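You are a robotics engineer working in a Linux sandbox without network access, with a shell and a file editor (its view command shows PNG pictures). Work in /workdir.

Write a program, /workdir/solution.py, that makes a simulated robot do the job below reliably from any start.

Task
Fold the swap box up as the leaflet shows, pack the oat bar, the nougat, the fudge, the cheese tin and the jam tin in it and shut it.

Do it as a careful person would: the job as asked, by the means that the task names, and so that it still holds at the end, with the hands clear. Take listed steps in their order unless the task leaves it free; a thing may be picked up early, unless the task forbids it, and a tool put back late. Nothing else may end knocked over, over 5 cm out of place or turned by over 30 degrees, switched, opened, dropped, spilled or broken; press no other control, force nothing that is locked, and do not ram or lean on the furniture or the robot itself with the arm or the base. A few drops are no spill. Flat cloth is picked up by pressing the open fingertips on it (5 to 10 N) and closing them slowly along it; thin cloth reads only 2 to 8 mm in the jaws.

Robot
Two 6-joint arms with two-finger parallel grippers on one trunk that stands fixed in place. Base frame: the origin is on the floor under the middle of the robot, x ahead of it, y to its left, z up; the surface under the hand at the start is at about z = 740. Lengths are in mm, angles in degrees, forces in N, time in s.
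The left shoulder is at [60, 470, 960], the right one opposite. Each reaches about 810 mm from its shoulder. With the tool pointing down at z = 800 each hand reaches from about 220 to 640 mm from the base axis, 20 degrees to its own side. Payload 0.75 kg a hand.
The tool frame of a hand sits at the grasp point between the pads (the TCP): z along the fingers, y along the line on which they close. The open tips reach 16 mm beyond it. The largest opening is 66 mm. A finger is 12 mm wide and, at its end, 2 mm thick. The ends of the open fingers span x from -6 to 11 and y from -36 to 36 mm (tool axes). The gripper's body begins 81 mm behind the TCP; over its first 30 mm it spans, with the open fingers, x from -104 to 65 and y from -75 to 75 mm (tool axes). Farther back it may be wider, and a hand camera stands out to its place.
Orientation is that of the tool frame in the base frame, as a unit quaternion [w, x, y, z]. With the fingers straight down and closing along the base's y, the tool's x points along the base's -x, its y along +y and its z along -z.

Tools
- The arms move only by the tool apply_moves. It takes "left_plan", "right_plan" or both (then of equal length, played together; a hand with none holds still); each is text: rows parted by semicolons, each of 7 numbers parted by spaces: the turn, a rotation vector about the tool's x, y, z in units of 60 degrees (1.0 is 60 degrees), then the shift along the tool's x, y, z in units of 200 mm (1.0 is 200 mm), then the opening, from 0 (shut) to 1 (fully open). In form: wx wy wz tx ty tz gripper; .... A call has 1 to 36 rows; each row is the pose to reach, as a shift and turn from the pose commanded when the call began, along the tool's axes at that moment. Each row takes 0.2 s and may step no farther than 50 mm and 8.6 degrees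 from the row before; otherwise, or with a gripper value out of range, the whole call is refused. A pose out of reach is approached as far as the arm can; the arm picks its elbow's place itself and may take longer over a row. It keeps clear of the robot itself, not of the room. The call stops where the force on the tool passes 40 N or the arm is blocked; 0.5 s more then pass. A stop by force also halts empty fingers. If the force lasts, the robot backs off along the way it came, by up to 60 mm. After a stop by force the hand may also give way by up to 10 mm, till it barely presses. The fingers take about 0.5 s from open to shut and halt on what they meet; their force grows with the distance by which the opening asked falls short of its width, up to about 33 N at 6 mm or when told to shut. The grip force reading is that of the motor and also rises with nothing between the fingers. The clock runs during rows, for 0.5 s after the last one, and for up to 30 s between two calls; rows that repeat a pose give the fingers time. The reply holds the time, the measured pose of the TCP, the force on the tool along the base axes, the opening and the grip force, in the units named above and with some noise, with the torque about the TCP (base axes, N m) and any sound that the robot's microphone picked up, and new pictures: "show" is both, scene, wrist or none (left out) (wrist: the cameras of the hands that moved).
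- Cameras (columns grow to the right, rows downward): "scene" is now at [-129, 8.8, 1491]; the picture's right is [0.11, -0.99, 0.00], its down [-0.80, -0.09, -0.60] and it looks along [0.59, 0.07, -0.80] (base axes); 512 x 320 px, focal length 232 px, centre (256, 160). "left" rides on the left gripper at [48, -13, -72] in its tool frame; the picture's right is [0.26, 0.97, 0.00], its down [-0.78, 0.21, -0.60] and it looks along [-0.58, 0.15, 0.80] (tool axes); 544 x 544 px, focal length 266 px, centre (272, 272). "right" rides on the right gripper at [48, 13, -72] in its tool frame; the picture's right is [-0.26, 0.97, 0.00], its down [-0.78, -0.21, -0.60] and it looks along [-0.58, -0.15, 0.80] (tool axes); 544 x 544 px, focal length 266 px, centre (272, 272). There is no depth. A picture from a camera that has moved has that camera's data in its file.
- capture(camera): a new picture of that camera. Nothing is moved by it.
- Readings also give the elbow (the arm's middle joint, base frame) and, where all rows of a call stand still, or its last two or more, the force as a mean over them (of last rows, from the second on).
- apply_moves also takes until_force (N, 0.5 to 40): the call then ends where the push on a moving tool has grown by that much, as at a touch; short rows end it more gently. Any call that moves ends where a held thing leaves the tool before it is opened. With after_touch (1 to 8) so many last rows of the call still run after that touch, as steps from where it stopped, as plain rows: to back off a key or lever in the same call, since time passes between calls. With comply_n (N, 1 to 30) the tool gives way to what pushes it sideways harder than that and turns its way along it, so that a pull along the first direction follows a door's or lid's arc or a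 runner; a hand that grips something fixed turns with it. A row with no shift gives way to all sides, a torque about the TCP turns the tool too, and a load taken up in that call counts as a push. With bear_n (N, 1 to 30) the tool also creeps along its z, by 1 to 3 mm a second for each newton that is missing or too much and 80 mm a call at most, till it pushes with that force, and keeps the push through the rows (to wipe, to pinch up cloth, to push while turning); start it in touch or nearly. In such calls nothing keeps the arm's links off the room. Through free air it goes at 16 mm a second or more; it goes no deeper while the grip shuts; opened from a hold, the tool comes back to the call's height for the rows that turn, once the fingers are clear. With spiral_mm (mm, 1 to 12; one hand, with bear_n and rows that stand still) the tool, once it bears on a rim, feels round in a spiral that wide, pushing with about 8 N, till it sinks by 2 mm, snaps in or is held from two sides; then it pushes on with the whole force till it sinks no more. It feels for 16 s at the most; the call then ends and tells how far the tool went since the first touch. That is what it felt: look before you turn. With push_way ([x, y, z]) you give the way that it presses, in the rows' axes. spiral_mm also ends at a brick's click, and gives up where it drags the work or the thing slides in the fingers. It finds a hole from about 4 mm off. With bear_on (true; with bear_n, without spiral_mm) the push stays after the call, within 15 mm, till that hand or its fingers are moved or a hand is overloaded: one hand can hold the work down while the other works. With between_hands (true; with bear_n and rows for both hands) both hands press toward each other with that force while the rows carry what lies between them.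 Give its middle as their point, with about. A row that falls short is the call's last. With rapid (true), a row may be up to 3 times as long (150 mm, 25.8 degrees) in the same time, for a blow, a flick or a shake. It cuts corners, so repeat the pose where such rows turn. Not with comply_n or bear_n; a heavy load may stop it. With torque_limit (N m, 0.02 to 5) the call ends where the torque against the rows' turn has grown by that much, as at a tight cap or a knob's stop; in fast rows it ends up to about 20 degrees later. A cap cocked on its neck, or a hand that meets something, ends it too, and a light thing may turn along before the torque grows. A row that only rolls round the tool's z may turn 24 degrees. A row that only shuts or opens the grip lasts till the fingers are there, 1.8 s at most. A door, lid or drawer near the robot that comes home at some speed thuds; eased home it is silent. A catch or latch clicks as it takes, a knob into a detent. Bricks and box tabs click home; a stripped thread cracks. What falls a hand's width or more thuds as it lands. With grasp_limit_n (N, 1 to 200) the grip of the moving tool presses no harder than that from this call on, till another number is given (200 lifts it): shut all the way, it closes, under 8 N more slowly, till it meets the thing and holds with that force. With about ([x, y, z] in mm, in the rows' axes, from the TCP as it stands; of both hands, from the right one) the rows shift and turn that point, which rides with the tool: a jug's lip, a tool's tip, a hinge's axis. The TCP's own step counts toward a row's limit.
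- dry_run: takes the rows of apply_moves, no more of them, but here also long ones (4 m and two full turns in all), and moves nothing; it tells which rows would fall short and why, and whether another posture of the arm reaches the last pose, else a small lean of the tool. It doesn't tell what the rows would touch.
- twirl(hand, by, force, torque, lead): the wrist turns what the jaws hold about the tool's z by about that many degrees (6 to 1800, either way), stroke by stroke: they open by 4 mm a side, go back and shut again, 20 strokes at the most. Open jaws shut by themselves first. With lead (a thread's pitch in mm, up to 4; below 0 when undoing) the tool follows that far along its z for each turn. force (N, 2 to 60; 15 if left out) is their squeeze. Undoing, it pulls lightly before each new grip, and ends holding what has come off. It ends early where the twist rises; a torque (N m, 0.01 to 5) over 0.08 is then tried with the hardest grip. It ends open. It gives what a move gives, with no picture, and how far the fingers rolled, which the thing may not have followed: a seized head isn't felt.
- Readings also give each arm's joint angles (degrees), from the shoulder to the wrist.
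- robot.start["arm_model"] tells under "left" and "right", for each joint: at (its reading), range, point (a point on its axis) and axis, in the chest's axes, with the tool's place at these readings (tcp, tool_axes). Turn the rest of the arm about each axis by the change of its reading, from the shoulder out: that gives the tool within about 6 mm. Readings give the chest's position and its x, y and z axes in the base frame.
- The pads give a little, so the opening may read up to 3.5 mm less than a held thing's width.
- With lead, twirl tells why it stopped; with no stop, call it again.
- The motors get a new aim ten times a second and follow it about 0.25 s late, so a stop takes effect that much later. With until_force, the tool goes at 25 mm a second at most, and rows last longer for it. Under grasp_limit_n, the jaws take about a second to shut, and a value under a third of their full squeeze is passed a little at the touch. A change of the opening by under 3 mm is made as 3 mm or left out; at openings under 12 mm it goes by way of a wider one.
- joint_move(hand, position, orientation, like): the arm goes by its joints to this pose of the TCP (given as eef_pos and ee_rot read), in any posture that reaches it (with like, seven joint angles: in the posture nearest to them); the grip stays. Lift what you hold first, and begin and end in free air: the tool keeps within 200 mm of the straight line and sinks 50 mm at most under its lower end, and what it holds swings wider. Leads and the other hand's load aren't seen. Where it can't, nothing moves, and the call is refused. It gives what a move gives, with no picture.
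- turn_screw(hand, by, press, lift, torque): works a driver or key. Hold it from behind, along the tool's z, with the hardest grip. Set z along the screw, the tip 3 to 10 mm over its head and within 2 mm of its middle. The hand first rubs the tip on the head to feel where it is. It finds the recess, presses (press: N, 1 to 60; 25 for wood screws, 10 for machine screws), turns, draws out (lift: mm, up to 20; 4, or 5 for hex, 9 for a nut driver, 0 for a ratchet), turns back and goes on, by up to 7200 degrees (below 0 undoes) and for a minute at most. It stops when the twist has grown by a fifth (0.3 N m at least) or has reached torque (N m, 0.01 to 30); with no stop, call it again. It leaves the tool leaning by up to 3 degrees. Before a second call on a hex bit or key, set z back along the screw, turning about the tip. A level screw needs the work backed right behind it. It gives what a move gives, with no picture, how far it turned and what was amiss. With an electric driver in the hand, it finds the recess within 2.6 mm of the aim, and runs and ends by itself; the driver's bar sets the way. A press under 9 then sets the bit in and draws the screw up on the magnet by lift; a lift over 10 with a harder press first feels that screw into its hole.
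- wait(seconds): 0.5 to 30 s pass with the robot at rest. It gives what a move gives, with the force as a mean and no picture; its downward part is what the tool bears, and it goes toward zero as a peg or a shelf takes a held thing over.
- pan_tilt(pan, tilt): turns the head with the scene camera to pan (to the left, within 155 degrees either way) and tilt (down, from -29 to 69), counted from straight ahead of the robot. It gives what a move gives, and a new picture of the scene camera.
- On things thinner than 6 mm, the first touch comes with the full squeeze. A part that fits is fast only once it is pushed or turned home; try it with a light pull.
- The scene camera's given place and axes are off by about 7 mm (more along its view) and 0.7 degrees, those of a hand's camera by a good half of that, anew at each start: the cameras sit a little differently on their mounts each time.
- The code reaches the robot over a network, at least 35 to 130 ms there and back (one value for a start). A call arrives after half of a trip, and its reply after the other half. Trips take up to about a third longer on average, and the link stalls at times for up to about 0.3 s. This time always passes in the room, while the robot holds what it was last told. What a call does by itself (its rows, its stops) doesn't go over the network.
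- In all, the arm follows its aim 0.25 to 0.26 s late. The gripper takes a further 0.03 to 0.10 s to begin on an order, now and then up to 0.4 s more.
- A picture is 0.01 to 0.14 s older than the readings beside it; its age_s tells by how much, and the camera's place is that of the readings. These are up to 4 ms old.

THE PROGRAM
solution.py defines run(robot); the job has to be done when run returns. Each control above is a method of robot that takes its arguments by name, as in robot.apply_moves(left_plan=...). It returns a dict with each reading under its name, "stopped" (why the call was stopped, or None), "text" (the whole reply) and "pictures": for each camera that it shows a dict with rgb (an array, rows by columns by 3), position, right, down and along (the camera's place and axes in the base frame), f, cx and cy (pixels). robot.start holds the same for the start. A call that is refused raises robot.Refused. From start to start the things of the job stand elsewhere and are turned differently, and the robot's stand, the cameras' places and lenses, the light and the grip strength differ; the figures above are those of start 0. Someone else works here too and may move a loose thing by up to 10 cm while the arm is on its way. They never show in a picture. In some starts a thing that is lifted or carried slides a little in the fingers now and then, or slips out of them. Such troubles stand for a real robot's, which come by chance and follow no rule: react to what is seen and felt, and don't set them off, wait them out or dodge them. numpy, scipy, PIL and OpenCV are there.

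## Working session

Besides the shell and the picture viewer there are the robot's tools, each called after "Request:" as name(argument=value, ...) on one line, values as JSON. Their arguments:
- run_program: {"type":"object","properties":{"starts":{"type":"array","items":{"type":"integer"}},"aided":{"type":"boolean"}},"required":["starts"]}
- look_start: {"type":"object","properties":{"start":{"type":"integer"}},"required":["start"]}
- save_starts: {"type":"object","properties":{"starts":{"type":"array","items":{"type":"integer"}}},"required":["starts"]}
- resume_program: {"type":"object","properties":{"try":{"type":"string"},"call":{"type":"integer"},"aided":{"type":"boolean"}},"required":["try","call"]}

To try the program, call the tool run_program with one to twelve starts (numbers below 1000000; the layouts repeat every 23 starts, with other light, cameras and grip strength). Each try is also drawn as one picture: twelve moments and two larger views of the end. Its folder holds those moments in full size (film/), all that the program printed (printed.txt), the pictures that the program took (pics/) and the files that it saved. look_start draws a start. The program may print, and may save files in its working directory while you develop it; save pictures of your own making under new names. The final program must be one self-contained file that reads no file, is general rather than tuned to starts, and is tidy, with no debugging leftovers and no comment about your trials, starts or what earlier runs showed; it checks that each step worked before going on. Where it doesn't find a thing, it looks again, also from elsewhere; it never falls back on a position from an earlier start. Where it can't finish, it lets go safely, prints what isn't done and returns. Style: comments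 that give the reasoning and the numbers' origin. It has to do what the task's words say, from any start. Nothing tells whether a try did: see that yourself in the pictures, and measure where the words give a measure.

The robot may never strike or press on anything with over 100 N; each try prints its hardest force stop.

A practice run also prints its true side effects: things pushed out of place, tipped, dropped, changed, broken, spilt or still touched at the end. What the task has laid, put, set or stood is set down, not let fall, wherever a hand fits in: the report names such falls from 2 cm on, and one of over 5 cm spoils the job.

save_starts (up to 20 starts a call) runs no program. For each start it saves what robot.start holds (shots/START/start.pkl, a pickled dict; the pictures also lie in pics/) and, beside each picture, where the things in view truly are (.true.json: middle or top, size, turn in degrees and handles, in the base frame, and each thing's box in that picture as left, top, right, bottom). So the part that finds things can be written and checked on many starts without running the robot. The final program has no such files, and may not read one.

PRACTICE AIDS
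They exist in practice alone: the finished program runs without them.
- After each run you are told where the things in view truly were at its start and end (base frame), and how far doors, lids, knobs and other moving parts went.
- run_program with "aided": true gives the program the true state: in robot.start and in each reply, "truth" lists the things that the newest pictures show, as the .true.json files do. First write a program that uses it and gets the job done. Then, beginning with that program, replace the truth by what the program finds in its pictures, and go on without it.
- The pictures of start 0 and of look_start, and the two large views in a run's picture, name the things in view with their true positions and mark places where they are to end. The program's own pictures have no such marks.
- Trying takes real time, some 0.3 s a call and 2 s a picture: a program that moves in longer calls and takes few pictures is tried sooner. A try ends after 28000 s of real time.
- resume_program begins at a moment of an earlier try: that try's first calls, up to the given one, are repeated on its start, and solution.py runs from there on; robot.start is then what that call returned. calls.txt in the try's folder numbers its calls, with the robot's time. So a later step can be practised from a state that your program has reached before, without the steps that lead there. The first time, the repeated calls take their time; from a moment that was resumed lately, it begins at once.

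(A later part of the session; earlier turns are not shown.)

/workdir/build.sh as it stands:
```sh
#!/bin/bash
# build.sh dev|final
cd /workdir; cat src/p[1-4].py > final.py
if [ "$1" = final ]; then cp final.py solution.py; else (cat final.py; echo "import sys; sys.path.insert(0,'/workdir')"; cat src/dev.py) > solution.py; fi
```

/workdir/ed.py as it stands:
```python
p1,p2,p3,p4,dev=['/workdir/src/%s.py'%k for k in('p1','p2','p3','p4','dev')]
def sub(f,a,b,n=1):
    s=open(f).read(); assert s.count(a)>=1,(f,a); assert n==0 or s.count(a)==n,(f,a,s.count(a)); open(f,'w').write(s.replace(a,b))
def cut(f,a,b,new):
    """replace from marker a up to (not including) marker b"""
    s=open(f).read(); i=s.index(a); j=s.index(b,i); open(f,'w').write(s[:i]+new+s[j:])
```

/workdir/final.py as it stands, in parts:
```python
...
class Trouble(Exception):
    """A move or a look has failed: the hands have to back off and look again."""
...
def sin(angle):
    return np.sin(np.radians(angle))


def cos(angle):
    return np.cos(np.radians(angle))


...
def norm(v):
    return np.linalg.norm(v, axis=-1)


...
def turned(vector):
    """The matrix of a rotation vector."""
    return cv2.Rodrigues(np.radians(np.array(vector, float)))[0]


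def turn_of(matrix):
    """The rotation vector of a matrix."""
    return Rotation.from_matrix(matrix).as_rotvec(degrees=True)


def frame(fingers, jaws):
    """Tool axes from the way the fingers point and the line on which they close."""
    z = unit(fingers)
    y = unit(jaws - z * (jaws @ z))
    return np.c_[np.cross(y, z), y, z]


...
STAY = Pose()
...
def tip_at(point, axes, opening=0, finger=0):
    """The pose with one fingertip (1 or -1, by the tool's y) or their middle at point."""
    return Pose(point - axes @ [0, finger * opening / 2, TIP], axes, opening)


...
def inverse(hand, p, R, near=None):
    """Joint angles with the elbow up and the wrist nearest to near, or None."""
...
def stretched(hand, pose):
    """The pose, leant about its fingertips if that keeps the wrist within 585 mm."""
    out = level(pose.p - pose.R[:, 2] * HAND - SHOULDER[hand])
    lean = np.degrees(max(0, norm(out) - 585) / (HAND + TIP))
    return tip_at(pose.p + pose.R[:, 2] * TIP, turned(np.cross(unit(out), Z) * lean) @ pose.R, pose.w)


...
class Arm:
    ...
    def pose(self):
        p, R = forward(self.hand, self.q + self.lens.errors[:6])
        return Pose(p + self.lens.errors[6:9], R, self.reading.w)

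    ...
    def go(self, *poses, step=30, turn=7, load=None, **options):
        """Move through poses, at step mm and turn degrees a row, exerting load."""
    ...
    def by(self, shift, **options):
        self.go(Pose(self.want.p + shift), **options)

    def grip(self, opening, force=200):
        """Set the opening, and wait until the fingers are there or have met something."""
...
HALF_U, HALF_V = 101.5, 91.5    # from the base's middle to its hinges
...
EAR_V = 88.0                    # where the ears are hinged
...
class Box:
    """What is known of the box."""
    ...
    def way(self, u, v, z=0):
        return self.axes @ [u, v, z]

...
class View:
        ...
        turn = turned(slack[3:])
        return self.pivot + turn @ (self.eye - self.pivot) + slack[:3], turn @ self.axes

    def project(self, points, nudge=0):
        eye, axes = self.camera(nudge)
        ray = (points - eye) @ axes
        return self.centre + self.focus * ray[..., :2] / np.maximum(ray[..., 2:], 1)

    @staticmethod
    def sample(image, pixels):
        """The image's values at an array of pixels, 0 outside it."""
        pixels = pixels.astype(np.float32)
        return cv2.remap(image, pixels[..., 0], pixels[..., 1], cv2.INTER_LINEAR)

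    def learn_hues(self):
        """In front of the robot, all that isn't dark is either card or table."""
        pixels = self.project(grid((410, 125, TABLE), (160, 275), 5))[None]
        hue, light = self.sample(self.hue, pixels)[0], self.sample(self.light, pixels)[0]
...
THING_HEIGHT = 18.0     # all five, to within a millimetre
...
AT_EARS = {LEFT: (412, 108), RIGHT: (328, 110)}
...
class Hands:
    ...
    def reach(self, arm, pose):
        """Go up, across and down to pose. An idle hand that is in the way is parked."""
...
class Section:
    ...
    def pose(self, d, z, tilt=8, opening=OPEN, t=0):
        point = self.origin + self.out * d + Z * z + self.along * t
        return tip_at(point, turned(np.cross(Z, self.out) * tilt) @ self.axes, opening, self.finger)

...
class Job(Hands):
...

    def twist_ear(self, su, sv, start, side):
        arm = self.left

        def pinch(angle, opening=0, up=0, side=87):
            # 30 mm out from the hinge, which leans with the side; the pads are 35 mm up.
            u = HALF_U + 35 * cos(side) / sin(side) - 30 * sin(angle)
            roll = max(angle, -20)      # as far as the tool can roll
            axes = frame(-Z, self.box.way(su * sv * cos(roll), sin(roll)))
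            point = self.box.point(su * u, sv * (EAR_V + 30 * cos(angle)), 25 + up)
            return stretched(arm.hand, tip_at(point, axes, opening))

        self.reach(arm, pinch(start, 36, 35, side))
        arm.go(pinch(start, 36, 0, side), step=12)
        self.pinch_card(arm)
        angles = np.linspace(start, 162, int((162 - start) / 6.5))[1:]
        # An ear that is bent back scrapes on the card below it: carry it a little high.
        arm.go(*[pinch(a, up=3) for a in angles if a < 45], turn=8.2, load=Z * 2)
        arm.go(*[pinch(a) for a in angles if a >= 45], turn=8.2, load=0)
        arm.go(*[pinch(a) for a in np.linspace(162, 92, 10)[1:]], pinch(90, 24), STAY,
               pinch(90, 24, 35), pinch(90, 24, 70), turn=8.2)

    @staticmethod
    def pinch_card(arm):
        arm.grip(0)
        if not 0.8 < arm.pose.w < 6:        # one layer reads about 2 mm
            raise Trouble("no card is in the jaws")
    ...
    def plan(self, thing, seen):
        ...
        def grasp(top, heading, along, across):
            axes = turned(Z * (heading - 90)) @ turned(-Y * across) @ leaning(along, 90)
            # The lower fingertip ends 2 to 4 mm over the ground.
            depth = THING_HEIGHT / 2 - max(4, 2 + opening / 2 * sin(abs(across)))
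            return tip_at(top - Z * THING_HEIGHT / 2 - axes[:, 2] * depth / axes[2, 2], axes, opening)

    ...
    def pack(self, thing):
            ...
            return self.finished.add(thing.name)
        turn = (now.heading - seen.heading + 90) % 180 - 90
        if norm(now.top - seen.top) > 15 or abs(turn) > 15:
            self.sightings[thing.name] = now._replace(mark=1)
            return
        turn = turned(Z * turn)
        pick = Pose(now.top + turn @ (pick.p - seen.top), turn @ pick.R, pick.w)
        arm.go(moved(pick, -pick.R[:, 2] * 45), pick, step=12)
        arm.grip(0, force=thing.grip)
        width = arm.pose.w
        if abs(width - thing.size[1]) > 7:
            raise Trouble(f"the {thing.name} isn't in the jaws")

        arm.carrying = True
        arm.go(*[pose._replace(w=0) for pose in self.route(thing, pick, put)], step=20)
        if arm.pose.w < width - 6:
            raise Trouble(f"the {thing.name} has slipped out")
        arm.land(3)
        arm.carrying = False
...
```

```bash
cd /workdir
python3 - <<'E'
from ed import *
cut(p4,'''    def twist_ear(self, su, sv, start, side):''','''    @staticmethod
    def pinch_card(arm):''','''    def twist_ear(self, su, sv, start, side):
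        arm, box = self.left, self.box

        def pinch(angle, opening=0, up=0, side=88, lean=10):
            # The hand leans along the ear, which keeps its wrist still, over the hinge.
            hinge = box.way(su * cos(side), 0, sin(side))
            turn = partial(turned_about, hinge * su * sv, box.way(0, sv))
            roll = max(angle, -20)      # as far as the tool can roll
            axes = frame(turn(roll) * sin(lean) - hinge * cos(lean), -sv * turn(roll + 90))
            point = box.point(su * HALF_U, sv * EAR_V) + hinge * (25 + up) + turn(angle) * 35
            return stretched(arm.hand, tip_at(point, axes, opening))

        self.reach(arm, pinch(start, 36, 35, side))
        arm.go(pinch(start, 36, 0, side), step=12)
        self.pinch_card(arm)
        angles = np.linspace(start, 162, int((162 - start) / 6.5))[1:]
        # The ear clears the flat wall below it by 1.5 mm: it is carried high and nose up.
        arm.go(*[pinch(a, up=3, lean=13) for a in angles if a < 45], turn=8.2, load=Z * 3)
        if arm.pose.w > 7:
            raise Trouble("the ear has caught and is prising the jaws open")
        arm.go(*[pinch(a) for a in angles if a >= 45], turn=8.2, load=0)
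        arm.go(*[pinch(a) for a in np.linspace(162, 92, 10)[1:]], pinch(90, 24), STAY,
               pinch(90, 24, 35), pinch(90, 24, 70), turn=8.2)

''')
sub(p4,'''            turn = partial(turned_about, hinge * su * sv, box.way(0, sv))
''','''            ear, jaws = (turned(hinge * su * sv * a) @ box.way(0, sv)
                         for a in (angle, max(angle, -20) + 90))    # the tool can't roll farther
''')
sub(p4,'''            roll = max(angle, -20)      # as far as the tool can roll
            axes = frame(turn(roll) * sin(lean) - hinge * cos(lean), -sv * turn(roll + 90))
            point = box.point(su * HALF_U, sv * EAR_V) + hinge * (25 + up) + turn(angle) * 35
''','''            axes = turned(jaws * su * sv * -lean) @ frame(-hinge, -sv * jaws)
            point = box.point(su * HALF_U, sv * EAR_V) + hinge * (25 + up) + ear * 35
''')
sub(p4,'''            depth = THING_HEIGHT / 2 - max(4, 2 + opening / 2 * sin(abs(across)))
''','''            clear = max(3.5 + 5 * sin(along), 2 + opening / 2 * sin(abs(across)))
            depth = THING_HEIGHT / 2 - clear
''')
sub(p4,'''            # The lower fingertip ends 2 to 4 mm over the ground.
''','''            # The lowest corner of a fingertip ends 2 to 3.5 mm over the ground.
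''')
sub(p4,'''        arm.grip(0, force=thing.grip)
        width = arm.pose.w
''','''        # Under so light a grip, a fingertip that rests on the ground can't slide.
        for lift in (0, 2.5, 2.5):
            arm.by(Z * lift)
            arm.grip(0, force=thing.grip)
            width = arm.pose.w
            if width < thing.size[1] + 3:
                break
''')
E
./build.sh dev; python3 - <<'E'
import numpy as np
from final import *
box=Box(np.r_[328,110,0,np.zeros(14)])
np.set_printoptions(precision=2,suppress=True)
for su,sv in product((-1,1),(-1,1)):
  for angle in (0,90):
    side,lean=90,10
    hinge = box.way(su * cos(side), 0, sin(side))
    ear, jaws = (turned(hinge * su * sv * a) @ box.way(0, sv) for a in (angle, max(angle, -20) + 90))
    axes = turned(jaws * su * sv * -lean) @ frame(-hinge, -sv * jaws)
    print(su,sv,angle,'ear',ear,'y',axes[:,1],'old y',box.way(su * sv * cos(angle), sin(angle)),'z',axes[:,2])
E
```

```text
-1 -1 0 ear [ 0. -1.  0.] y [ 1. -0.  0.] old y [1. 0. 0.] z [ 0.   -0.17 -0.98]
-1 -1 90 ear [ 1. -0.  0.] y [0. 1. 0.] old y [0. 1. 0.] z [ 0.17 -0.   -0.98]
-1 1 0 ear [0. 1. 0.] y [-1. -0. -0.] old y [-1.  0.  0.] z [ 0.    0.17 -0.98]
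-1 1 90 ear [1. 0. 0.] y [-0.  1. -0.] old y [-0.  1.  0.] z [ 0.17  0.   -0.98]
1 -1 0 ear [ 0. -1.  0.] y [-1. -0.  0.] old y [-1.  0.  0.] z [-0.   -0.17 -0.98]
1 -1 90 ear [-1. -0.  0.] y [-0.  1.  0.] old y [-0.  1.  0.] z [-0.17 -0.   -0.98]
1 1 0 ear [0. 1. 0.] y [ 1. -0. -0.] old y [1. 0. 0.] z [-0.    0.17 -0.98]
1 1 90 ear [-1.  0.  0.] y [ 0.  1. -0.] old y [0. 1. 0.] z [-0.17  0.   -0.98]
```

```bash
cd /workdir && export OMP_NUM_THREADS=1; for k in 0 5 -5; do echo "skew $k"; python3 fake2.py 3 $k 2>&1 | cut -c1-170 | head -20; done
```

```text
skew 0
  WARN 408 ['reach:1183', 'wing:1601', 'achieve:1388'] parts left 23.0
  WARN 409 ['wing:1602', 'achieve:1388'] parts left 17.0
  WARN 411 ['wing:1604', 'achieve:1388'] parts left 13.0
  WARN 412 ['wing:1605', 'achieve:1388'] parts left 6.0
  WARN 418 ['squeeze:1571', 'wing:1608', 'achieve:1388'] parts left 15.0
  WARN 453 ['wing:1604', 'achieve:1388'] parts left 12.0
  WARN 454 ['wing:1605', 'achieve:1388'] parts left 13.0
  WARN 460 ['squeeze:1571', 'wing:1608', 'achieve:1388'] parts left 21.0
  WARN 470 ['flap:1767', 'achieve:1388'] parts left 15.0
  WARN 471 ['flap:1768', 'achieve:1388'] parts left 15.0
  WARN 571 ['reach:1183', 'swing_lid:1957', 'shut:1926'] parts left 13.0
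  WARN 572 ['swing_lid:1958', 'shut:1926', 'achieve:1388'] parts left 16.0
  WARN 573 ['swing_lid:1959', 'shut:1926', 'achieve:1388'] parts left 22.0
calls 607 t 1077
skew 5
  WARN 114 ['prise:1446', 'side:1414', 'achieve:1388'] hands 11.0
  WARN 166 ['twist_ear:1524', 'ear:1500', 'achieve:1388'] joint left [ -52.   26.  112.    4.   55. -172.]
  WARN 405 ['reach:1183', 'wing:1601', 'achieve:1388'] parts left 23.0
  WARN 406 ['wing:1602', 'achieve:1388'] parts left 17.0
  WARN 408 ['wing:1604', 'achieve:1388'] parts left 13.0
  WARN 409 ['wing:1605', 'achieve:1388'] parts left 6.0
  WARN 415 ['squeeze:1571', 'wing:1608', 'achieve:1388'] parts left 15.0
  WARN 450 ['wing:1604', 'achieve:1388'] parts left 12.0
  WARN 451 ['wing:1605', 'achieve:1388'] parts left 13.0
  WARN 457 ['squeeze:1571', 'wing:1608', 'achieve:1388'] parts left 21.0
  WARN 467 ['flap:1767', 'achieve:1388'] parts left 15.0
  WARN 468 ['flap:1768', 'achieve:1388'] parts left 15.0
  WARN 568 ['reach:1183', 'swing_lid:1957', 'shut:1926'] parts left 13.0
  WARN 569 ['swing_lid:1958', 'shut:1926', 'achieve:1388'] parts left 16.0
  WARN 570 ['swing_lid:1959', 'shut:1926', 'achieve:1388'] parts left 22.0
calls 604 t 1070
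skew -5
  WARN 410 ['reach:1183', 'wing:1601', 'achieve:1388'] parts left 23.0
  WARN 411 ['wing:1602', 'achieve:1388'] parts left 17.0
  WARN 413 ['wing:1604', 'achieve:1388'] parts left 13.0
  WARN 414 ['wing:1605', 'achieve:1388'] parts left 6.0
  WARN 420 ['squeeze:1571', 'wing:1608', 'achieve:1388'] parts left 15.0
  WARN 455 ['wing:1604', 'achieve:1388'] parts left 12.0
  WARN 456 ['wing:1605', 'achieve:1388'] parts left 13.0
  WARN 462 ['squeeze:1571', 'wing:1608', 'achieve:1388'] parts left 21.0
  WARN 472 ['flap:1767', 'achieve:1388'] parts left 15.0
  WARN 473 ['flap:1768', 'achieve:1388'] parts left 15.0
  WARN 573 ['reach:1183', 'swing_lid:1957', 'shut:1926'] parts left 13.0
  WARN 574 ['swing_lid:1958', 'shut:1926', 'achieve:1388'] parts left 16.0
  WARN 575 ['swing_lid:1959', 'shut:1926', 'achieve:1388'] parts left 22.0
calls 609 t 1074
```

```bash
cd /workdir && python3 - <<'E'
import numpy as np
from final import *
np.set_printoptions(precision=0,suppress=True)
for su,sv in product((-1,1),(-1,1)):
  for yaw in (-5,2,9):
    box=Box(np.r_[AT_EARS[su],yaw,np.zeros(14)])
    out=[]
    for lean0 in (0,10):
      q=None;Q=[]
      for angle,side,lean in [(-39,86,lean0)]+[(a,88,lean0*1.3 if a<45 else lean0) for a in np.linspace(-32,162,30)]:
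        hinge = box.way(su * cos(side), 0, sin(side))
        ear, jaws = (turned(hinge * su * sv * a) @ box.way(0, sv) for a in (angle, max(angle, -20) + 90))
        axes = turned(jaws * su * sv * -lean) @ frame(-hinge, -sv * jaws)
        point = box.point(su * HALF_U, sv * EAR_V) + hinge * 25 + ear * 35
        P=stretched('left',tip_at(point,axes,0)); q=inverse('left',P.p,P.R,q); Q.append(np.r_[q,norm(turn_of(P.R.T@axes))])
      Q=np.array(Q); out.append(f'roll {Q[:,5].min():.0f}..{Q[:,5].max():.0f} sh {Q[:,1].max():.0f} extra {Q[0,6]:.1f}/{Q[:,6].max():.1f}')
    print(su,sv,yaw,out)
E
```

```text
-1 -1 -5 ['roll -127..49 sh 49 extra 0.0/0.0', 'roll -135..62 sh 43 extra 0.0/0.0']
-1 -1 2 ['roll -134..43 sh 52 extra 0.0/0.0', 'roll -140..54 sh 46 extra 0.0/0.0']
-1 -1 9 ['roll -141..37 sh 56 extra 0.0/0.0', 'roll -146..46 sh 49 extra 0.0/0.0']
-1 1 -5 ['roll -156..26 sh 27 extra 0.0/0.0', 'roll -162..37 sh 25 extra 0.0/0.0']
-1 1 2 ['roll -167..17 sh 28 extra 0.0/0.0', 'roll -171..25 sh 26 extra 0.0/0.0']
-1 1 9 ['roll -178..8 sh 29 extra 0.0/0.0', 'roll -179..12 sh 27 extra 0.0/0.0']
1 -1 -5 ['roll -156..28 sh 62 extra 11.6/11.6', 'roll -153..26 sh 62 extra 2.5/2.5']
1 -1 2 ['roll -161..23 sh 62 extra 10.7/10.7', 'roll -158..20 sh 62 extra 1.3/1.3']
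1 -1 9 ['roll -167..17 sh 62 extra 9.3/9.3', 'roll -164..15 sh 62 extra 0.0/0.0']
1 1 -5 ['roll -106..84 sh 41 extra 0.0/0.0', 'roll -95..75 sh 42 extra 0.0/0.0']
1 1 2 ['roll -113..79 sh 38 extra 0.0/0.0', 'roll -101..69 sh 40 extra 0.0/0.0']
1 1 9 ['roll -119..73 sh 36 extra 0.0/0.0', 'roll -106..63 sh 37 extra 0.0/0.0']
```

Request:
run_program(starts=[23,24,25,26,27,28,29,30,31,32,34,35], aided=true)

```text
start 23: the program ran to its end; ended at 1504 s after 975 calls; force stops 0; side effects: none; picture: runs/085_start23/film.png
truly, at the start (base frame, mm): swap box middle [438.0, 59.0, 741.0], turned 7.0 degrees; oat bar middle [308.0, -228.0, 749.0], turned -107.0 degrees; swap box inside top [438.0, 61.0, 743.0], turned 7.0 degrees; nougat middle [391.0, -214.0, 749.0], turned -106.0 degrees; fudge middle [455.0, -247.0, 748.0], turned -93.0 degrees; cheese tin middle [252.0, -349.0, 749.0], turned -81.0 degrees; jam tin middle [475.0, -328.0, 749.0], turned -88.0 degrees; swap box left side middle [313.0, 44.0, 741.0], turned to 0.0 degrees (shut 90.0, open 0.0); swap box left front ear middle [327.0, -73.0, 741.0], turned to -0.0 degrees (shut 90.0, open 0.0); swap box left back ear middle [299.0, 159.0, 741.0], turned to 0.0 degrees (shut 90.0, open 0.0); swap box front wall middle [452.0, -56.0, 741.0], turned to -0.0 degrees (shut 90.0, open 0.0); swap box back wall middle [424.0, 175.0, 741.0], turned to -0.0 degrees (shut 90.0, open 0.0); swap box wall top middle [455.0, -84.0, 741.0], turned to -0.0 degrees (shut 90.0, open 0.0); swap box inner wall middle [459.0, -111.0, 741.0], turned to 0.0 degrees (shut 90.0, open 0.0); swap box right side middle [563.0, 74.0, 741.0], turned to 0.0 degrees (shut 90.0, open 0.0); swap box left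 lid wing middle [295.0, 274.0, 741.0], turned to 0.0 degrees (shut 90.0, open 0.0)
truly, at the end (base frame, mm): swap box middle [335.0, 46.0, 741.0], turned 2.0 degrees; oat bar middle [279.0, 76.0, 752.0], turned -88.0 degrees; swap box inside top [335.0, 48.0, 743.0], turned 2.0 degrees; nougat middle [390.0, 82.0, 752.0], turned -88.0 degrees; fudge middle [455.0, -247.0, 748.0], turned -93.0 degrees; cheese tin middle [252.0, -349.0, 749.0], turned -81.0 degrees; jam tin middle [475.0, -328.0, 749.0], turned -88.0 degrees; swap box lid flap middle [325.0, 339.0, 860.0], turned to 56.9 degrees (shut 90.0, open 0.0); swap box wall top middle [338.0, -42.0, 791.0], turned to 81.6 degrees (shut 90.0, open 0.0); swap box front wall middle [338.0, -46.0, 766.0], turned to 89.5 degrees (shut 90.0, open 0.0); swap box inner wall middle [337.0, -39.0, 767.0], turned to 97.4 degrees (shut 90.0, open 0.0); swap box right lid wing middle [423.0, 257.0, 821.0], turned to 94.2 degrees (shut 90.0, open 0.0); swap box lid middle [328.0, 259.0, 802.0], turned to -1.1 degrees (shut 90.0, open 0.0); swap box left lid wing middle [232.0, 250.0, 821.0], turned to 92.4 degrees (shut 90.0, open 0.0); swap box right side middle [436.0, 49.0, 766.0], turned to 89.1 degrees (shut 90.0, open 0.0); swap box left side middle [233.0, 43.0, 766.0], turned to 89.9 degrees (shut 90.0, open 0.0)
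truly, parts that move: swap box left side turns from 90 (shut) to 0 (open) degrees: 0 at the start, 0 to 160.4 on the way, 89.9 at the end; swap box left front ear turns from 90 (shut) to 0 (open) degrees: -0 at the start, -76.6 to 172.1 on the way, 89.6 at the end; swap box left back ear turns from 90 (shut) to 0 (open) degrees: 0 at the start, -76.5 to 172 on the way, 94.9 at the end; swap box front wall turns from 90 (shut) to 0 (open) degrees: -0 at the start, -0.6 to 90.8 on the way, 89.5 at the end; swap box back wall turns from 90 (shut) to 0 (open) degrees: -0 at the start, -2.5 to 36.8 on the way, 27.3 at the end; swap box wall top turns from 90 (shut) to 0 (open) degrees: -0 at the start, -0.8 to 98.5 on the way, 81.6 at the end; swap box inner wall turns from 90 (shut) to 0 (open) degrees: 0 at the start, -0.4 to 110.3 on the way, 97.4 at the end; swap box right side turns from 90 (shut) to 0 (open) degrees: 0 at the start, 0 to 161.1 on the way, 89.1 at the end
Backing off: the fudge isn't in sight
NOT DONE 15 packing the fudge @ 745

start 24: the program ran to its end; ended at 1269 s after 802 calls; force stops 0; side effects: none; picture: runs/085_start24/film.png
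truly, at the start (base frame, mm): swap box middle [375.0, 21.0, 741.0], turned -6.0 degrees; oat bar middle [285.0, -239.0, 749.0], turned -89.0 degrees; swap box inside top [375.0, 23.0, 743.0], turned -6.0 degrees; nougat middle [383.0, -270.0, 749.0], turned -87.0 degrees; fudge middle [439.0, -239.0, 748.0], turned -87.0 degrees; cheese tin middle [260.0, -341.0, 749.0], turned -115.0 degrees; jam tin middle [499.0, -335.0, 749.0], turned -45.0 degrees; swap box left side middle [250.0, 34.0, 741.0], turned to 0.0 degrees (shut 90.0, open 0.0); swap box front wall middle [363.0, -95.0, 741.0], turned to -0.0 degrees (shut 90.0, open 0.0); swap box back wall middle [387.0, 137.0, 741.0], turned to -0.0 degrees (shut 90.0, open 0.0); napkin middle [439.0, -580.0, 758.0], its own corners [[389.0, -492.0, 746.0], [350.0, -663.0, 746.0], [529.0, -679.0, 754.0], [530.0, -508.0, 746.0]], 34% lying open; swap box wall top middle [360.0, -122.0, 741.0], turned to -0.0 degrees (shut 90.0, open 0.0); swap box right side middle [501.0, 8.0, 741.0], turned to 0.0 degrees (shut 90.0, open 0.0); wooden tray middle [440.0, -580.0, 755.0], turned -90.0 degrees; swap box left front ear middle [238.0, -83.0, 741.0], turned to -0.0 degrees (shut 90.0, open 0.0); swap box left back ear middle [262.0, 149.0, 741.0], turned to 0.0 degrees (shut 90.0, open 0.0)
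truly, at the end (base frame, mm): swap box middle [334.0, 47.0, 741.0], turned 3.0 degrees; oat bar middle [277.0, 80.0, 752.0], turned -87.0 degrees; swap box inside top [334.0, 49.0, 743.0], turned 3.0 degrees; nougat middle [388.0, 87.0, 752.0], turned -87.0 degrees; fudge middle [333.0, 92.0, 751.0], turned -87.0 degrees; cheese tin middle [292.0, 0.0, 752.0], turned -143.0 degrees; jam tin middle [385.0, 6.0, 752.0], turned -43.0 degrees; swap box wall top middle [339.0, -41.0, 791.0], turned to 81.7 degrees (shut 90.0, open 0.0); swap box front wall middle [339.0, -45.0, 766.0], turned to 89.5 degrees (shut 90.0, open 0.0); swap box inner wall middle [339.0, -38.0, 767.0], turned to 97.4 degrees (shut 90.0, open 0.0); swap box lid flap middle [338.0, -33.0, 764.0], turned to 85.2 degrees (shut 90.0, open 0.0); swap box lid middle [333.0, 54.0, 787.0], turned to 94.6 degrees (shut 90.0, open 0.0); swap box right side middle [435.0, 53.0, 766.0], turned to 89.6 degrees (shut 90.0, open 0.0); swap box right lid wing middle [429.0, 57.0, 768.0], turned to 92.9 degrees (shut 90.0, open 0.0); swap box left side middle [232.0, 41.0, 766.0], turned to 89.7 degrees (shut 90.0, open 0.0); swap box left lid wing middle [237.0, 46.0, 768.0], turned to 92.1 degrees (shut 90.0, open 0.0)
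truly, parts that move: swap box left side turns from 90 (shut) to 0 (open) degrees: 0 at the start, 0 to 159.6 on the way, 89.7 at the end; swap box front wall turns from 90 (shut) to 0 (open) degrees: -0 at the start, -2.3 to 91.9 on the way, 89.5 at the end; swap box back wall turns from 90 (shut) to 0 (open) degrees: -0 at the start, -2.3 to 90.6 on the way, 87.6 at the end; swap box wall top turns from 90 (shut) to 0 (open) degrees: -0 at the start, -0.5 to 96.3 on the way, 81.7 at the end; swap box right side turns from 90 (shut) to 0 (open) degrees: 0 at the start, 0 to 160.1 on the way, 89.6 at the end; swap box left front ear turns from 90 (shut) to 0 (open) degrees: -0 at the start, -73.8 to 172.1 on the way, 89.6 at the end; swap box left back ear turns from 90 (shut) to 0 (open) degrees: 0 at the start, -73.8 to 172 on the way, 89.4 at the end; swap box inner wall turns from 90 (shut) to 0 (open) degrees: 0 at the start, -0.2 to 111.4 on the way, 97.4 at the end
DONE

start 25: the program ran to its end; ended at 1292 s after 817 calls; force stops 0; side effects: none; picture: runs/085_start25/film.png
truly, at the start (base frame, mm): swap box middle [411.0, 85.0, 741.0], turned -2.0 degrees; oat bar middle [288.0, -210.0, 749.0], turned -102.0 degrees; swap box inside top [411.0, 87.0, 743.0], turned -2.0 degrees; nougat middle [416.0, -238.0, 749.0], turned -116.0 degrees; fudge middle [504.0, -202.0, 748.0], turned -102.0 degrees; cheese tin middle [318.0, -335.0, 749.0], turned -100.0 degrees; jam tin middle [585.0, -281.0, 749.0], turned -76.0 degrees; swap box left front ear middle [281.0, -28.0, 741.0], turned to -0.0 degrees (shut 90.0, open 0.0); swap box left side middle [285.0, 89.0, 741.0], turned to 0.0 degrees (shut 90.0, open 0.0); swap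 box front wall middle [407.0, -31.0, 741.0], turned to -0.0 degrees (shut 90.0, open 0.0); swap box wall top middle [406.0, -59.0, 741.0], turned to -0.0 degrees (shut 90.0, open 0.0); swap box inner wall middle [405.0, -86.0, 741.0], turned to 0.0 degrees (shut 90.0, open 0.0); swap box left back ear middle [289.0, 205.0, 741.0], turned to 0.0 degrees (shut 90.0, open 0.0); napkin middle [489.0, -580.0, 758.0], its own corners [[439.0, -492.0, 746.0], [400.0, -663.0, 746.0], [579.0, -679.0, 754.0], [580.0, -508.0, 746.0]], 34% lying open; wooden tray middle [490.0, -580.0, 755.0], turned -90.0 degrees; swap box back wall middle [415.0, 201.0, 741.0], turned to -0.0 degrees (shut 90.0, open 0.0)
truly, at the end (base frame, mm): swap box middle [324.0, 48.0, 741.0], turned 2.0 degrees; oat bar middle [265.0, 79.0, 752.0], turned -87.0 degrees; swap box inside top [324.0, 49.0, 743.0], turned 2.0 degrees; nougat middle [379.0, 83.0, 752.0], turned -88.0 degrees; fudge middle [321.0, 88.0, 751.0], turned -88.0 degrees; cheese tin middle [282.0, -3.0, 752.0], turned -99.0 degrees; jam tin middle [374.0, 4.0, 752.0], turned -75.0 degrees; swap box wall top middle [327.0, -41.0, 791.0], turned to 82.0 degrees (shut 90.0, open 0.0); swap box front wall middle [328.0, -44.0, 766.0], turned to 89.5 degrees (shut 90.0, open 0.0); swap box inner wall middle [327.0, -37.0, 767.0], turned to 97.1 degrees (shut 90.0, open 0.0); swap box lid flap middle [327.0, -33.0, 764.0], turned to 85.2 degrees (shut 90.0, open 0.0); swap box lid middle [323.0, 55.0, 787.0], turned to 94.5 degrees (shut 90.0, open 0.0); swap box right side middle [425.0, 52.0, 766.0], turned to 90.1 degrees (shut 90.0, open 0.0); swap box right lid wing middle [419.0, 56.0, 768.0], turned to 93.3 degrees (shut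 90.0, open 0.0); swap box left side middle [223.0, 43.0, 766.0], turned to 90.4 degrees (shut 90.0, open 0.0); swap box left lid wing middle [227.0, 48.0, 768.0], turned to 91.9 degrees (shut 90.0, open 0.0)
truly, parts that move: swap box left front ear turns from 90 (shut) to 0 (open) degrees: -0 at the start, -74.6 to 172 on the way, 89.6 at the end; swap box left side turns from 90 (shut) to 0 (open) degrees: 0 at the start, 0 to 159.8 on the way, 90.4 at the end; swap box front wall turns from 90 (shut) to 0 (open) degrees: -0 at the start, -0.7 to 91 on the way, 89.5 at the end; swap box wall top turns from 90 (shut) to 0 (open) degrees: -0 at the start, -0.6 to 97.9 on the way, 82 at the end; swap box inner wall turns from 90 (shut) to 0 (open) degrees: 0 at the start, -0.3 to 111.4 on the way, 97.1 at the end; swap box left back ear turns from 90 (shut) to 0 (open) degrees: 0 at the start, -74.5 to 172 on the way, 89.5 at the end; swap box back wall turns from 90 (shut) to 0 (open) degrees: -0 at the start, -2.3 to 90.6 on the way, 87.6 at the end; swap box right front ear turns from 90 (shut) to 0 (open) degrees: -0 at the start, -78.8 to 172 on the way, 89.6 at the end
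Backing off: stopped in row 5 (right hand): the held thing left the tool; the commanded pose is now the measured one
DONE

start 26: the program ran to its end; ended at 1302 s after 828 calls; force stops 0; side effects: none; picture: runs/085_start26/film.png
truly, at the start (base frame, mm): swap box middle [367.0, 98.0, 741.0], turned 4.0 degrees; oat bar middle [361.0, -179.0, 749.0], turned -107.0 degrees; swap box inside top [367.0, 100.0, 743.0], turned 4.0 degrees; nougat middle [462.0, -175.0, 749.0], turned -98.0 degrees; fudge middle [536.0, -118.0, 748.0], turned -63.0 degrees; cheese tin middle [328.0, -335.0, 749.0], turned -85.0 degrees; jam tin middle [452.0, -337.0, 749.0], turned -95.0 degrees; swap box front wall middle [375.0, -18.0, 741.0], turned to -0.0 degrees (shut 90.0, open 0.0); swap box wall top middle [377.0, -45.0, 741.0], turned to -0.0 degrees (shut 90.0, open 0.0); swap box left side middle [241.0, 89.0, 741.0], turned to 0.0 degrees (shut 90.0, open 0.0); swap box inner wall middle [379.0, -73.0, 741.0], turned to 0.0 degrees (shut 90.0, open 0.0); swap box left front ear middle [250.0, -28.0, 741.0], turned to -0.0 degrees (shut 90.0, open 0.0); swap box right side middle [493.0, 107.0, 741.0], turned to 0.0 degrees (shut 90.0, open 0.0); swap box back wall middle [359.0, 214.0, 741.0], turned to -0.0 degrees (shut 90.0, open 0.0); swap box right front ear middle [501.0, -10.0, 741.0], turned to -0.0 degrees (shut 90.0, open 0.0); swap box left back ear middle [233.0, 205.0, 741.0], turned to 0.0 degrees (shut 90.0, open 0.0)
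truly, at the end (base frame, mm): swap box middle [342.0, 49.0, 741.0], turned 3.0 degrees; oat bar middle [285.0, 77.0, 752.0], turned -87.0 degrees; swap box inside top [342.0, 51.0, 743.0], turned 3.0 degrees; nougat middle [397.0, 86.0, 752.0], turned -87.0 degrees; fudge middle [336.0, 92.0, 751.0], turned -88.0 degrees; cheese tin middle [301.0, 0.0, 752.0], turned -82.0 degrees; jam tin middle [390.0, 6.0, 752.0], turned -92.0 degrees; swap box wall top middle [346.0, -40.0, 791.0], turned to 83.8 degrees (shut 90.0, open 0.0); swap box front wall middle [346.0, -43.0, 766.0], turned to 89.4 degrees (shut 90.0, open 0.0); swap box inner wall middle [345.0, -36.0, 767.0], turned to 95.3 degrees (shut 90.0, open 0.0); swap box lid flap middle [345.0, -31.0, 764.0], turned to 85.1 degrees (shut 90.0, open 0.0); swap box lid middle [341.0, 56.0, 787.0], turned to 94.6 degrees (shut 90.0, open 0.0); swap box right side middle [443.0, 53.0, 766.0], turned to 89.6 degrees (shut 90.0, open 0.0); swap box right lid wing middle [437.0, 58.0, 768.0], turned to 93.7 degrees (shut 90.0, open 0.0); swap box left side middle [240.0, 44.0, 766.0], turned to 90.3 degrees (shut 90.0, open 0.0); swap box left lid wing middle [245.0, 49.0, 768.0], turned to 91.9 degrees (shut 90.0, open 0.0)
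truly, parts that move: swap box front wall turns from 90 (shut) to 0 (open) degrees: -0 at the start, -1.2 to 91.4 on the way, 89.4 at the end; swap box wall top turns from 90 (shut) to 0 (open) degrees: -0 at the start, -0.6 to 98 on the way, 83.8 at the end; swap box left side turns from 90 (shut) to 0 (open) degrees: 0 at the start, 0 to 159.6 on the way, 90.3 at the end; swap box inner wall turns from 90 (shut) to 0 (open) degrees: 0 at the start, -0.3 to 109.1 on the way, 95.3 at the end; swap box left front ear turns from 90 (shut) to 0 (open) degrees: -0 at the start, -73.5 to 172 on the way, 89.6 at the end; swap box right side turns from 90 (shut) to 0 (open) degrees: 0 at the start, 0 to 160.3 on the way, 89.6 at the end; swap box back wall turns from 90 (shut) to 0 (open) degrees: -0 at the start, -2.3 to 90.6 on the way, 87.6 at the end; swap box right front ear turns from 90 (shut) to 0 (open) degrees: -0 at the start, -76.1 to 172 on the way, 89.6 at the end
Backing off: stopped in row 6 (right hand): the held thing left the tool; the commanded pose is now the measured one
DONE

start 27: the program ran to its end; ended at 1515 s after 970 calls; force stops 1, the hardest at 47 N; side effects: none; picture: runs/085_start27/film.png
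truly, at the start (base frame, mm): swap box middle [432.0, 105.0, 741.0], turned 14.0 degrees; oat bar middle [253.0, -235.0, 749.0], turned -55.0 degrees; swap box inside top [432.0, 107.0, 743.0], turned 14.0 degrees; nougat middle [372.0, -191.0, 749.0], turned -74.0 degrees; fudge middle [449.0, -206.0, 748.0], turned -70.0 degrees; cheese tin middle [276.0, -332.0, 749.0], turned -109.0 degrees; jam tin middle [510.0, -330.0, 749.0], turned -74.0 degrees; swap box left side middle [310.0, 75.0, 741.0], turned to 0.0 degrees (shut 90.0, open 0.0); swap box left front ear middle [339.0, -39.0, 741.0], turned to -0.0 degrees (shut 90.0, open 0.0); swap box left back ear middle [282.0, 187.0, 741.0], turned to 0.0 degrees (shut 90.0, open 0.0); swap box front wall middle [461.0, -7.0, 741.0], turned to -0.0 degrees (shut 90.0, open 0.0); swap box wall top middle [467.0, -34.0, 741.0], turned to -0.0 degrees (shut 90.0, open 0.0); swap box inner wall middle [474.0, -61.0, 741.0], turned to 0.0 degrees (shut 90.0, open 0.0); swap box back wall middle [404.0, 218.0, 741.0], turned to -0.0 degrees (shut 90.0, open 0.0); napkin middle [439.0, -580.0, 758.0], its own corners [[389.0, -492.0, 746.0], [350.0, -663.0, 746.0], [529.0, -679.0, 754.0], [530.0, -508.0, 746.0]], 34% lying open; wooden tray middle [440.0, -580.0, 755.0], turned -90.0 degrees
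truly, at the end (base frame, mm): swap box middle [328.0, 50.0, 741.0], turned 2.0 degrees; oat bar middle [267.0, 63.0, 752.0], turned -86.0 degrees; swap box inside top [328.0, 51.0, 743.0], turned 2.0 degrees; nougat middle [386.0, 67.0, 752.0], turned -91.0 degrees; fudge middle [327.0, 95.0, 751.0], turned -87.0 degrees; cheese tin middle [285.0, -8.0, 752.0], turned -105.0 degrees; jam tin middle [374.0, 1.0, 752.0], turned -75.0 degrees; swap box lid flap middle [322.0, 216.0, 935.0], turned to 72.9 degrees (shut 90.0, open 0.0); swap box wall top middle [332.0, -39.0, 791.0], turned to 85.6 degrees (shut 90.0, open 0.0); swap box front wall middle [332.0, -42.0, 766.0], turned to 89.4 degrees (shut 90.0, open 0.0); swap box inner wall middle [332.0, -35.0, 767.0], turned to 93.6 degrees (shut 90.0, open 0.0); swap box lid middle [322.0, 210.0, 841.0], turned to 55.9 degrees (shut 90.0, open 0.0); swap box right lid wing middle [418.0, 197.0, 849.0], turned to 93.1 degrees (shut 90.0, open 0.0); swap box left lid wing middle [226.0, 189.0, 849.0], turned to 92.5 degrees (shut 90.0, open 0.0); swap box right side middle [429.0, 54.0, 766.0], turned to 90.8 degrees (shut 90.0, open 0.0); swap box left side middle [227.0, 45.0, 766.0], turned to 90.2 degrees (shut 90.0, open 0.0)
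truly, parts that move: swap box left side turns from 90 (shut) to 0 (open) degrees: 0 at the start, 0 to 159.5 on the way, 90.2 at the end; swap box left front ear turns from 90 (shut) to 0 (open) degrees: -0 at the start, -73.4 to 172 on the way, 89.6 at the end; swap box left back ear turns from 90 (shut) to 0 (open) degrees: 0 at the start, -73.4 to 172.1 on the way, 93.3 at the end; swap box front wall turns from 90 (shut) to 0 (open) degrees: -0 at the start, -0.8 to 91 on the way, 89.4 at the end; swap box wall top turns from 90 (shut) to 0 (open) degrees: -0 at the start, -0.8 to 98 on the way, 85.6 at the end; swap box inner wall turns from 90 (shut) to 0 (open) degrees: 0 at the start, -0.5 to 110.6 on the way, 93.6 at the end; swap box back wall turns from 90 (shut) to 0 (open) degrees: -0 at the start, -2.3 to 90.6 on the way, 18.7 at the end; swap box right front ear turns from 90 (shut) to 0 (open) degrees: -0 at the start, -78.9 to 172 on the way, 89.6 at the end
Backing off: the jam tin isn't in the jaws
Backing off: a pose is out of reach
Backing off: the box can't be made out
Backing off: stopped in row 2 (left hand): the force on the tool passed its limit at 47 N (the readings are from after the stop); the commanded pose is now the measured one
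Backing off: the hands would meet
Backing off: the hands would meet
Backing off: the hands would meet
Backing off: the hands would meet
NOT DONE 18 shutting the lid @ 770

start 28: the program ran to its end; ended at 1268 s after 780 calls; force stops 0; side effects: none; picture: runs/085_start28/film.png
truly, at the start (base frame, mm): swap box middle [319.0, 101.0, 741.0], turned 7.0 degrees; oat bar middle [302.0, -193.0, 749.0], turned -68.0 degrees; swap box inside top [319.0, 103.0, 743.0], turned 7.0 degrees; nougat middle [382.0, -195.0, 749.0], turned -113.0 degrees; fudge middle [504.0, -124.0, 748.0], turned -54.0 degrees; cheese tin middle [357.0, -323.0, 749.0], turned -102.0 degrees; jam tin middle [459.0, -329.0, 749.0], turned -96.0 degrees; swap box front wall middle [333.0, -14.0, 741.0], turned to -0.0 degrees (shut 90.0, open 0.0); swap box wall top middle [337.0, -42.0, 741.0], turned to -0.0 degrees (shut 90.0, open 0.0); swap box inner wall middle [340.0, -69.0, 741.0], turned to -0.0 degrees (shut 90.0, open 0.0); swap box right front ear middle [459.0, 0.0, 741.0], turned to -0.0 degrees (shut 90.0, open 0.0); swap box right side middle [444.0, 116.0, 741.0], turned to 0.0 degrees (shut 90.0, open 0.0); swap box left front ear middle [208.0, -31.0, 741.0], turned to -0.0 degrees (shut 90.0, open 0.0); swap box left side middle [194.0, 86.0, 741.0], turned to 0.0 degrees (shut 90.0, open 0.0); swap box back wall middle [305.0, 216.0, 741.0], turned to -0.0 degrees (shut 90.0, open 0.0); swap box right back ear middle [430.0, 231.0, 741.0], turned to 0.0 degrees (shut 90.0, open 0.0)
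truly, at the end (base frame, mm): swap box middle [335.0, 41.0, 741.0], turned 3.0 degrees; oat bar middle [276.0, 72.0, 752.0], turned -87.0 degrees; swap box inside top [335.0, 43.0, 743.0], turned 3.0 degrees; nougat middle [389.0, 82.0, 752.0], turned -88.0 degrees; fudge middle [331.0, 87.0, 751.0], turned -89.0 degrees; cheese tin middle [289.0, -7.0, 752.0], turned -99.0 degrees; jam tin middle [382.0, -2.0, 752.0], turned -94.0 degrees; swap box wall top middle [339.0, -47.0, 791.0], turned to 82.7 degrees (shut 90.0, open 0.0); swap box front wall middle [339.0, -51.0, 766.0], turned to 89.5 degrees (shut 90.0, open 0.0); swap box inner wall middle [339.0, -43.0, 767.0], turned to 96.4 degrees (shut 90.0, open 0.0); swap box lid flap middle [339.0, -39.0, 764.0], turned to 85.2 degrees (shut 90.0, open 0.0); swap box lid middle [335.0, 48.0, 787.0], turned to 94.5 degrees (shut 90.0, open 0.0); swap box right side middle [437.0, 46.0, 766.0], turned to 89.8 degrees (shut 90.0, open 0.0); swap box right lid wing middle [431.0, 50.0, 768.0], turned to 92.0 degrees (shut 90.0, open 0.0); swap box left side middle [234.0, 37.0, 766.0], turned to 90.9 degrees (shut 90.0, open 0.0); swap box left lid wing middle [239.0, 41.0, 768.0], turned to 94.0 degrees (shut 90.0, open 0.0)
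truly, parts that move: swap box front wall turns from 90 (shut) to 0 (open) degrees: -0 at the start, -3 to 90.8 on the way, 89.5 at the end; swap box wall top turns from 90 (shut) to 0 (open) degrees: -0 at the start, -0.7 to 97.9 on the way, 82.7 at the end; swap box inner wall turns from 90 (shut) to 0 (open) degrees: -0 at the start, -0.4 to 109.4 on the way, 96.4 at the end; swap box right front ear turns from 90 (shut) to 0 (open) degrees: -0 at the start, -78.9 to 172 on the way, 89.6 at the end; swap box right side turns from 90 (shut) to 0 (open) degrees: 0 at the start, 0 to 161.5 on the way, 89.8 at the end; swap box left front ear turns from 90 (shut) to 0 (open) degrees: -0 at the start, -75.1 to 172 on the way, 89.6 at the end; swap box left side turns from 90 (shut) to 0 (open) degrees: 0 at the start, 0 to 159.9 on the way, 90.9 at the end; swap box back wall turns from 90 (shut) to 0 (open) degrees: -0 at the start, -2.3 to 90.6 on the way, 87.6 at the end
DONE

start 29: the program ran to its end; ended at 1362 s after 836 calls; force stops 0; side effects: none; picture: runs/085_start29/film.png
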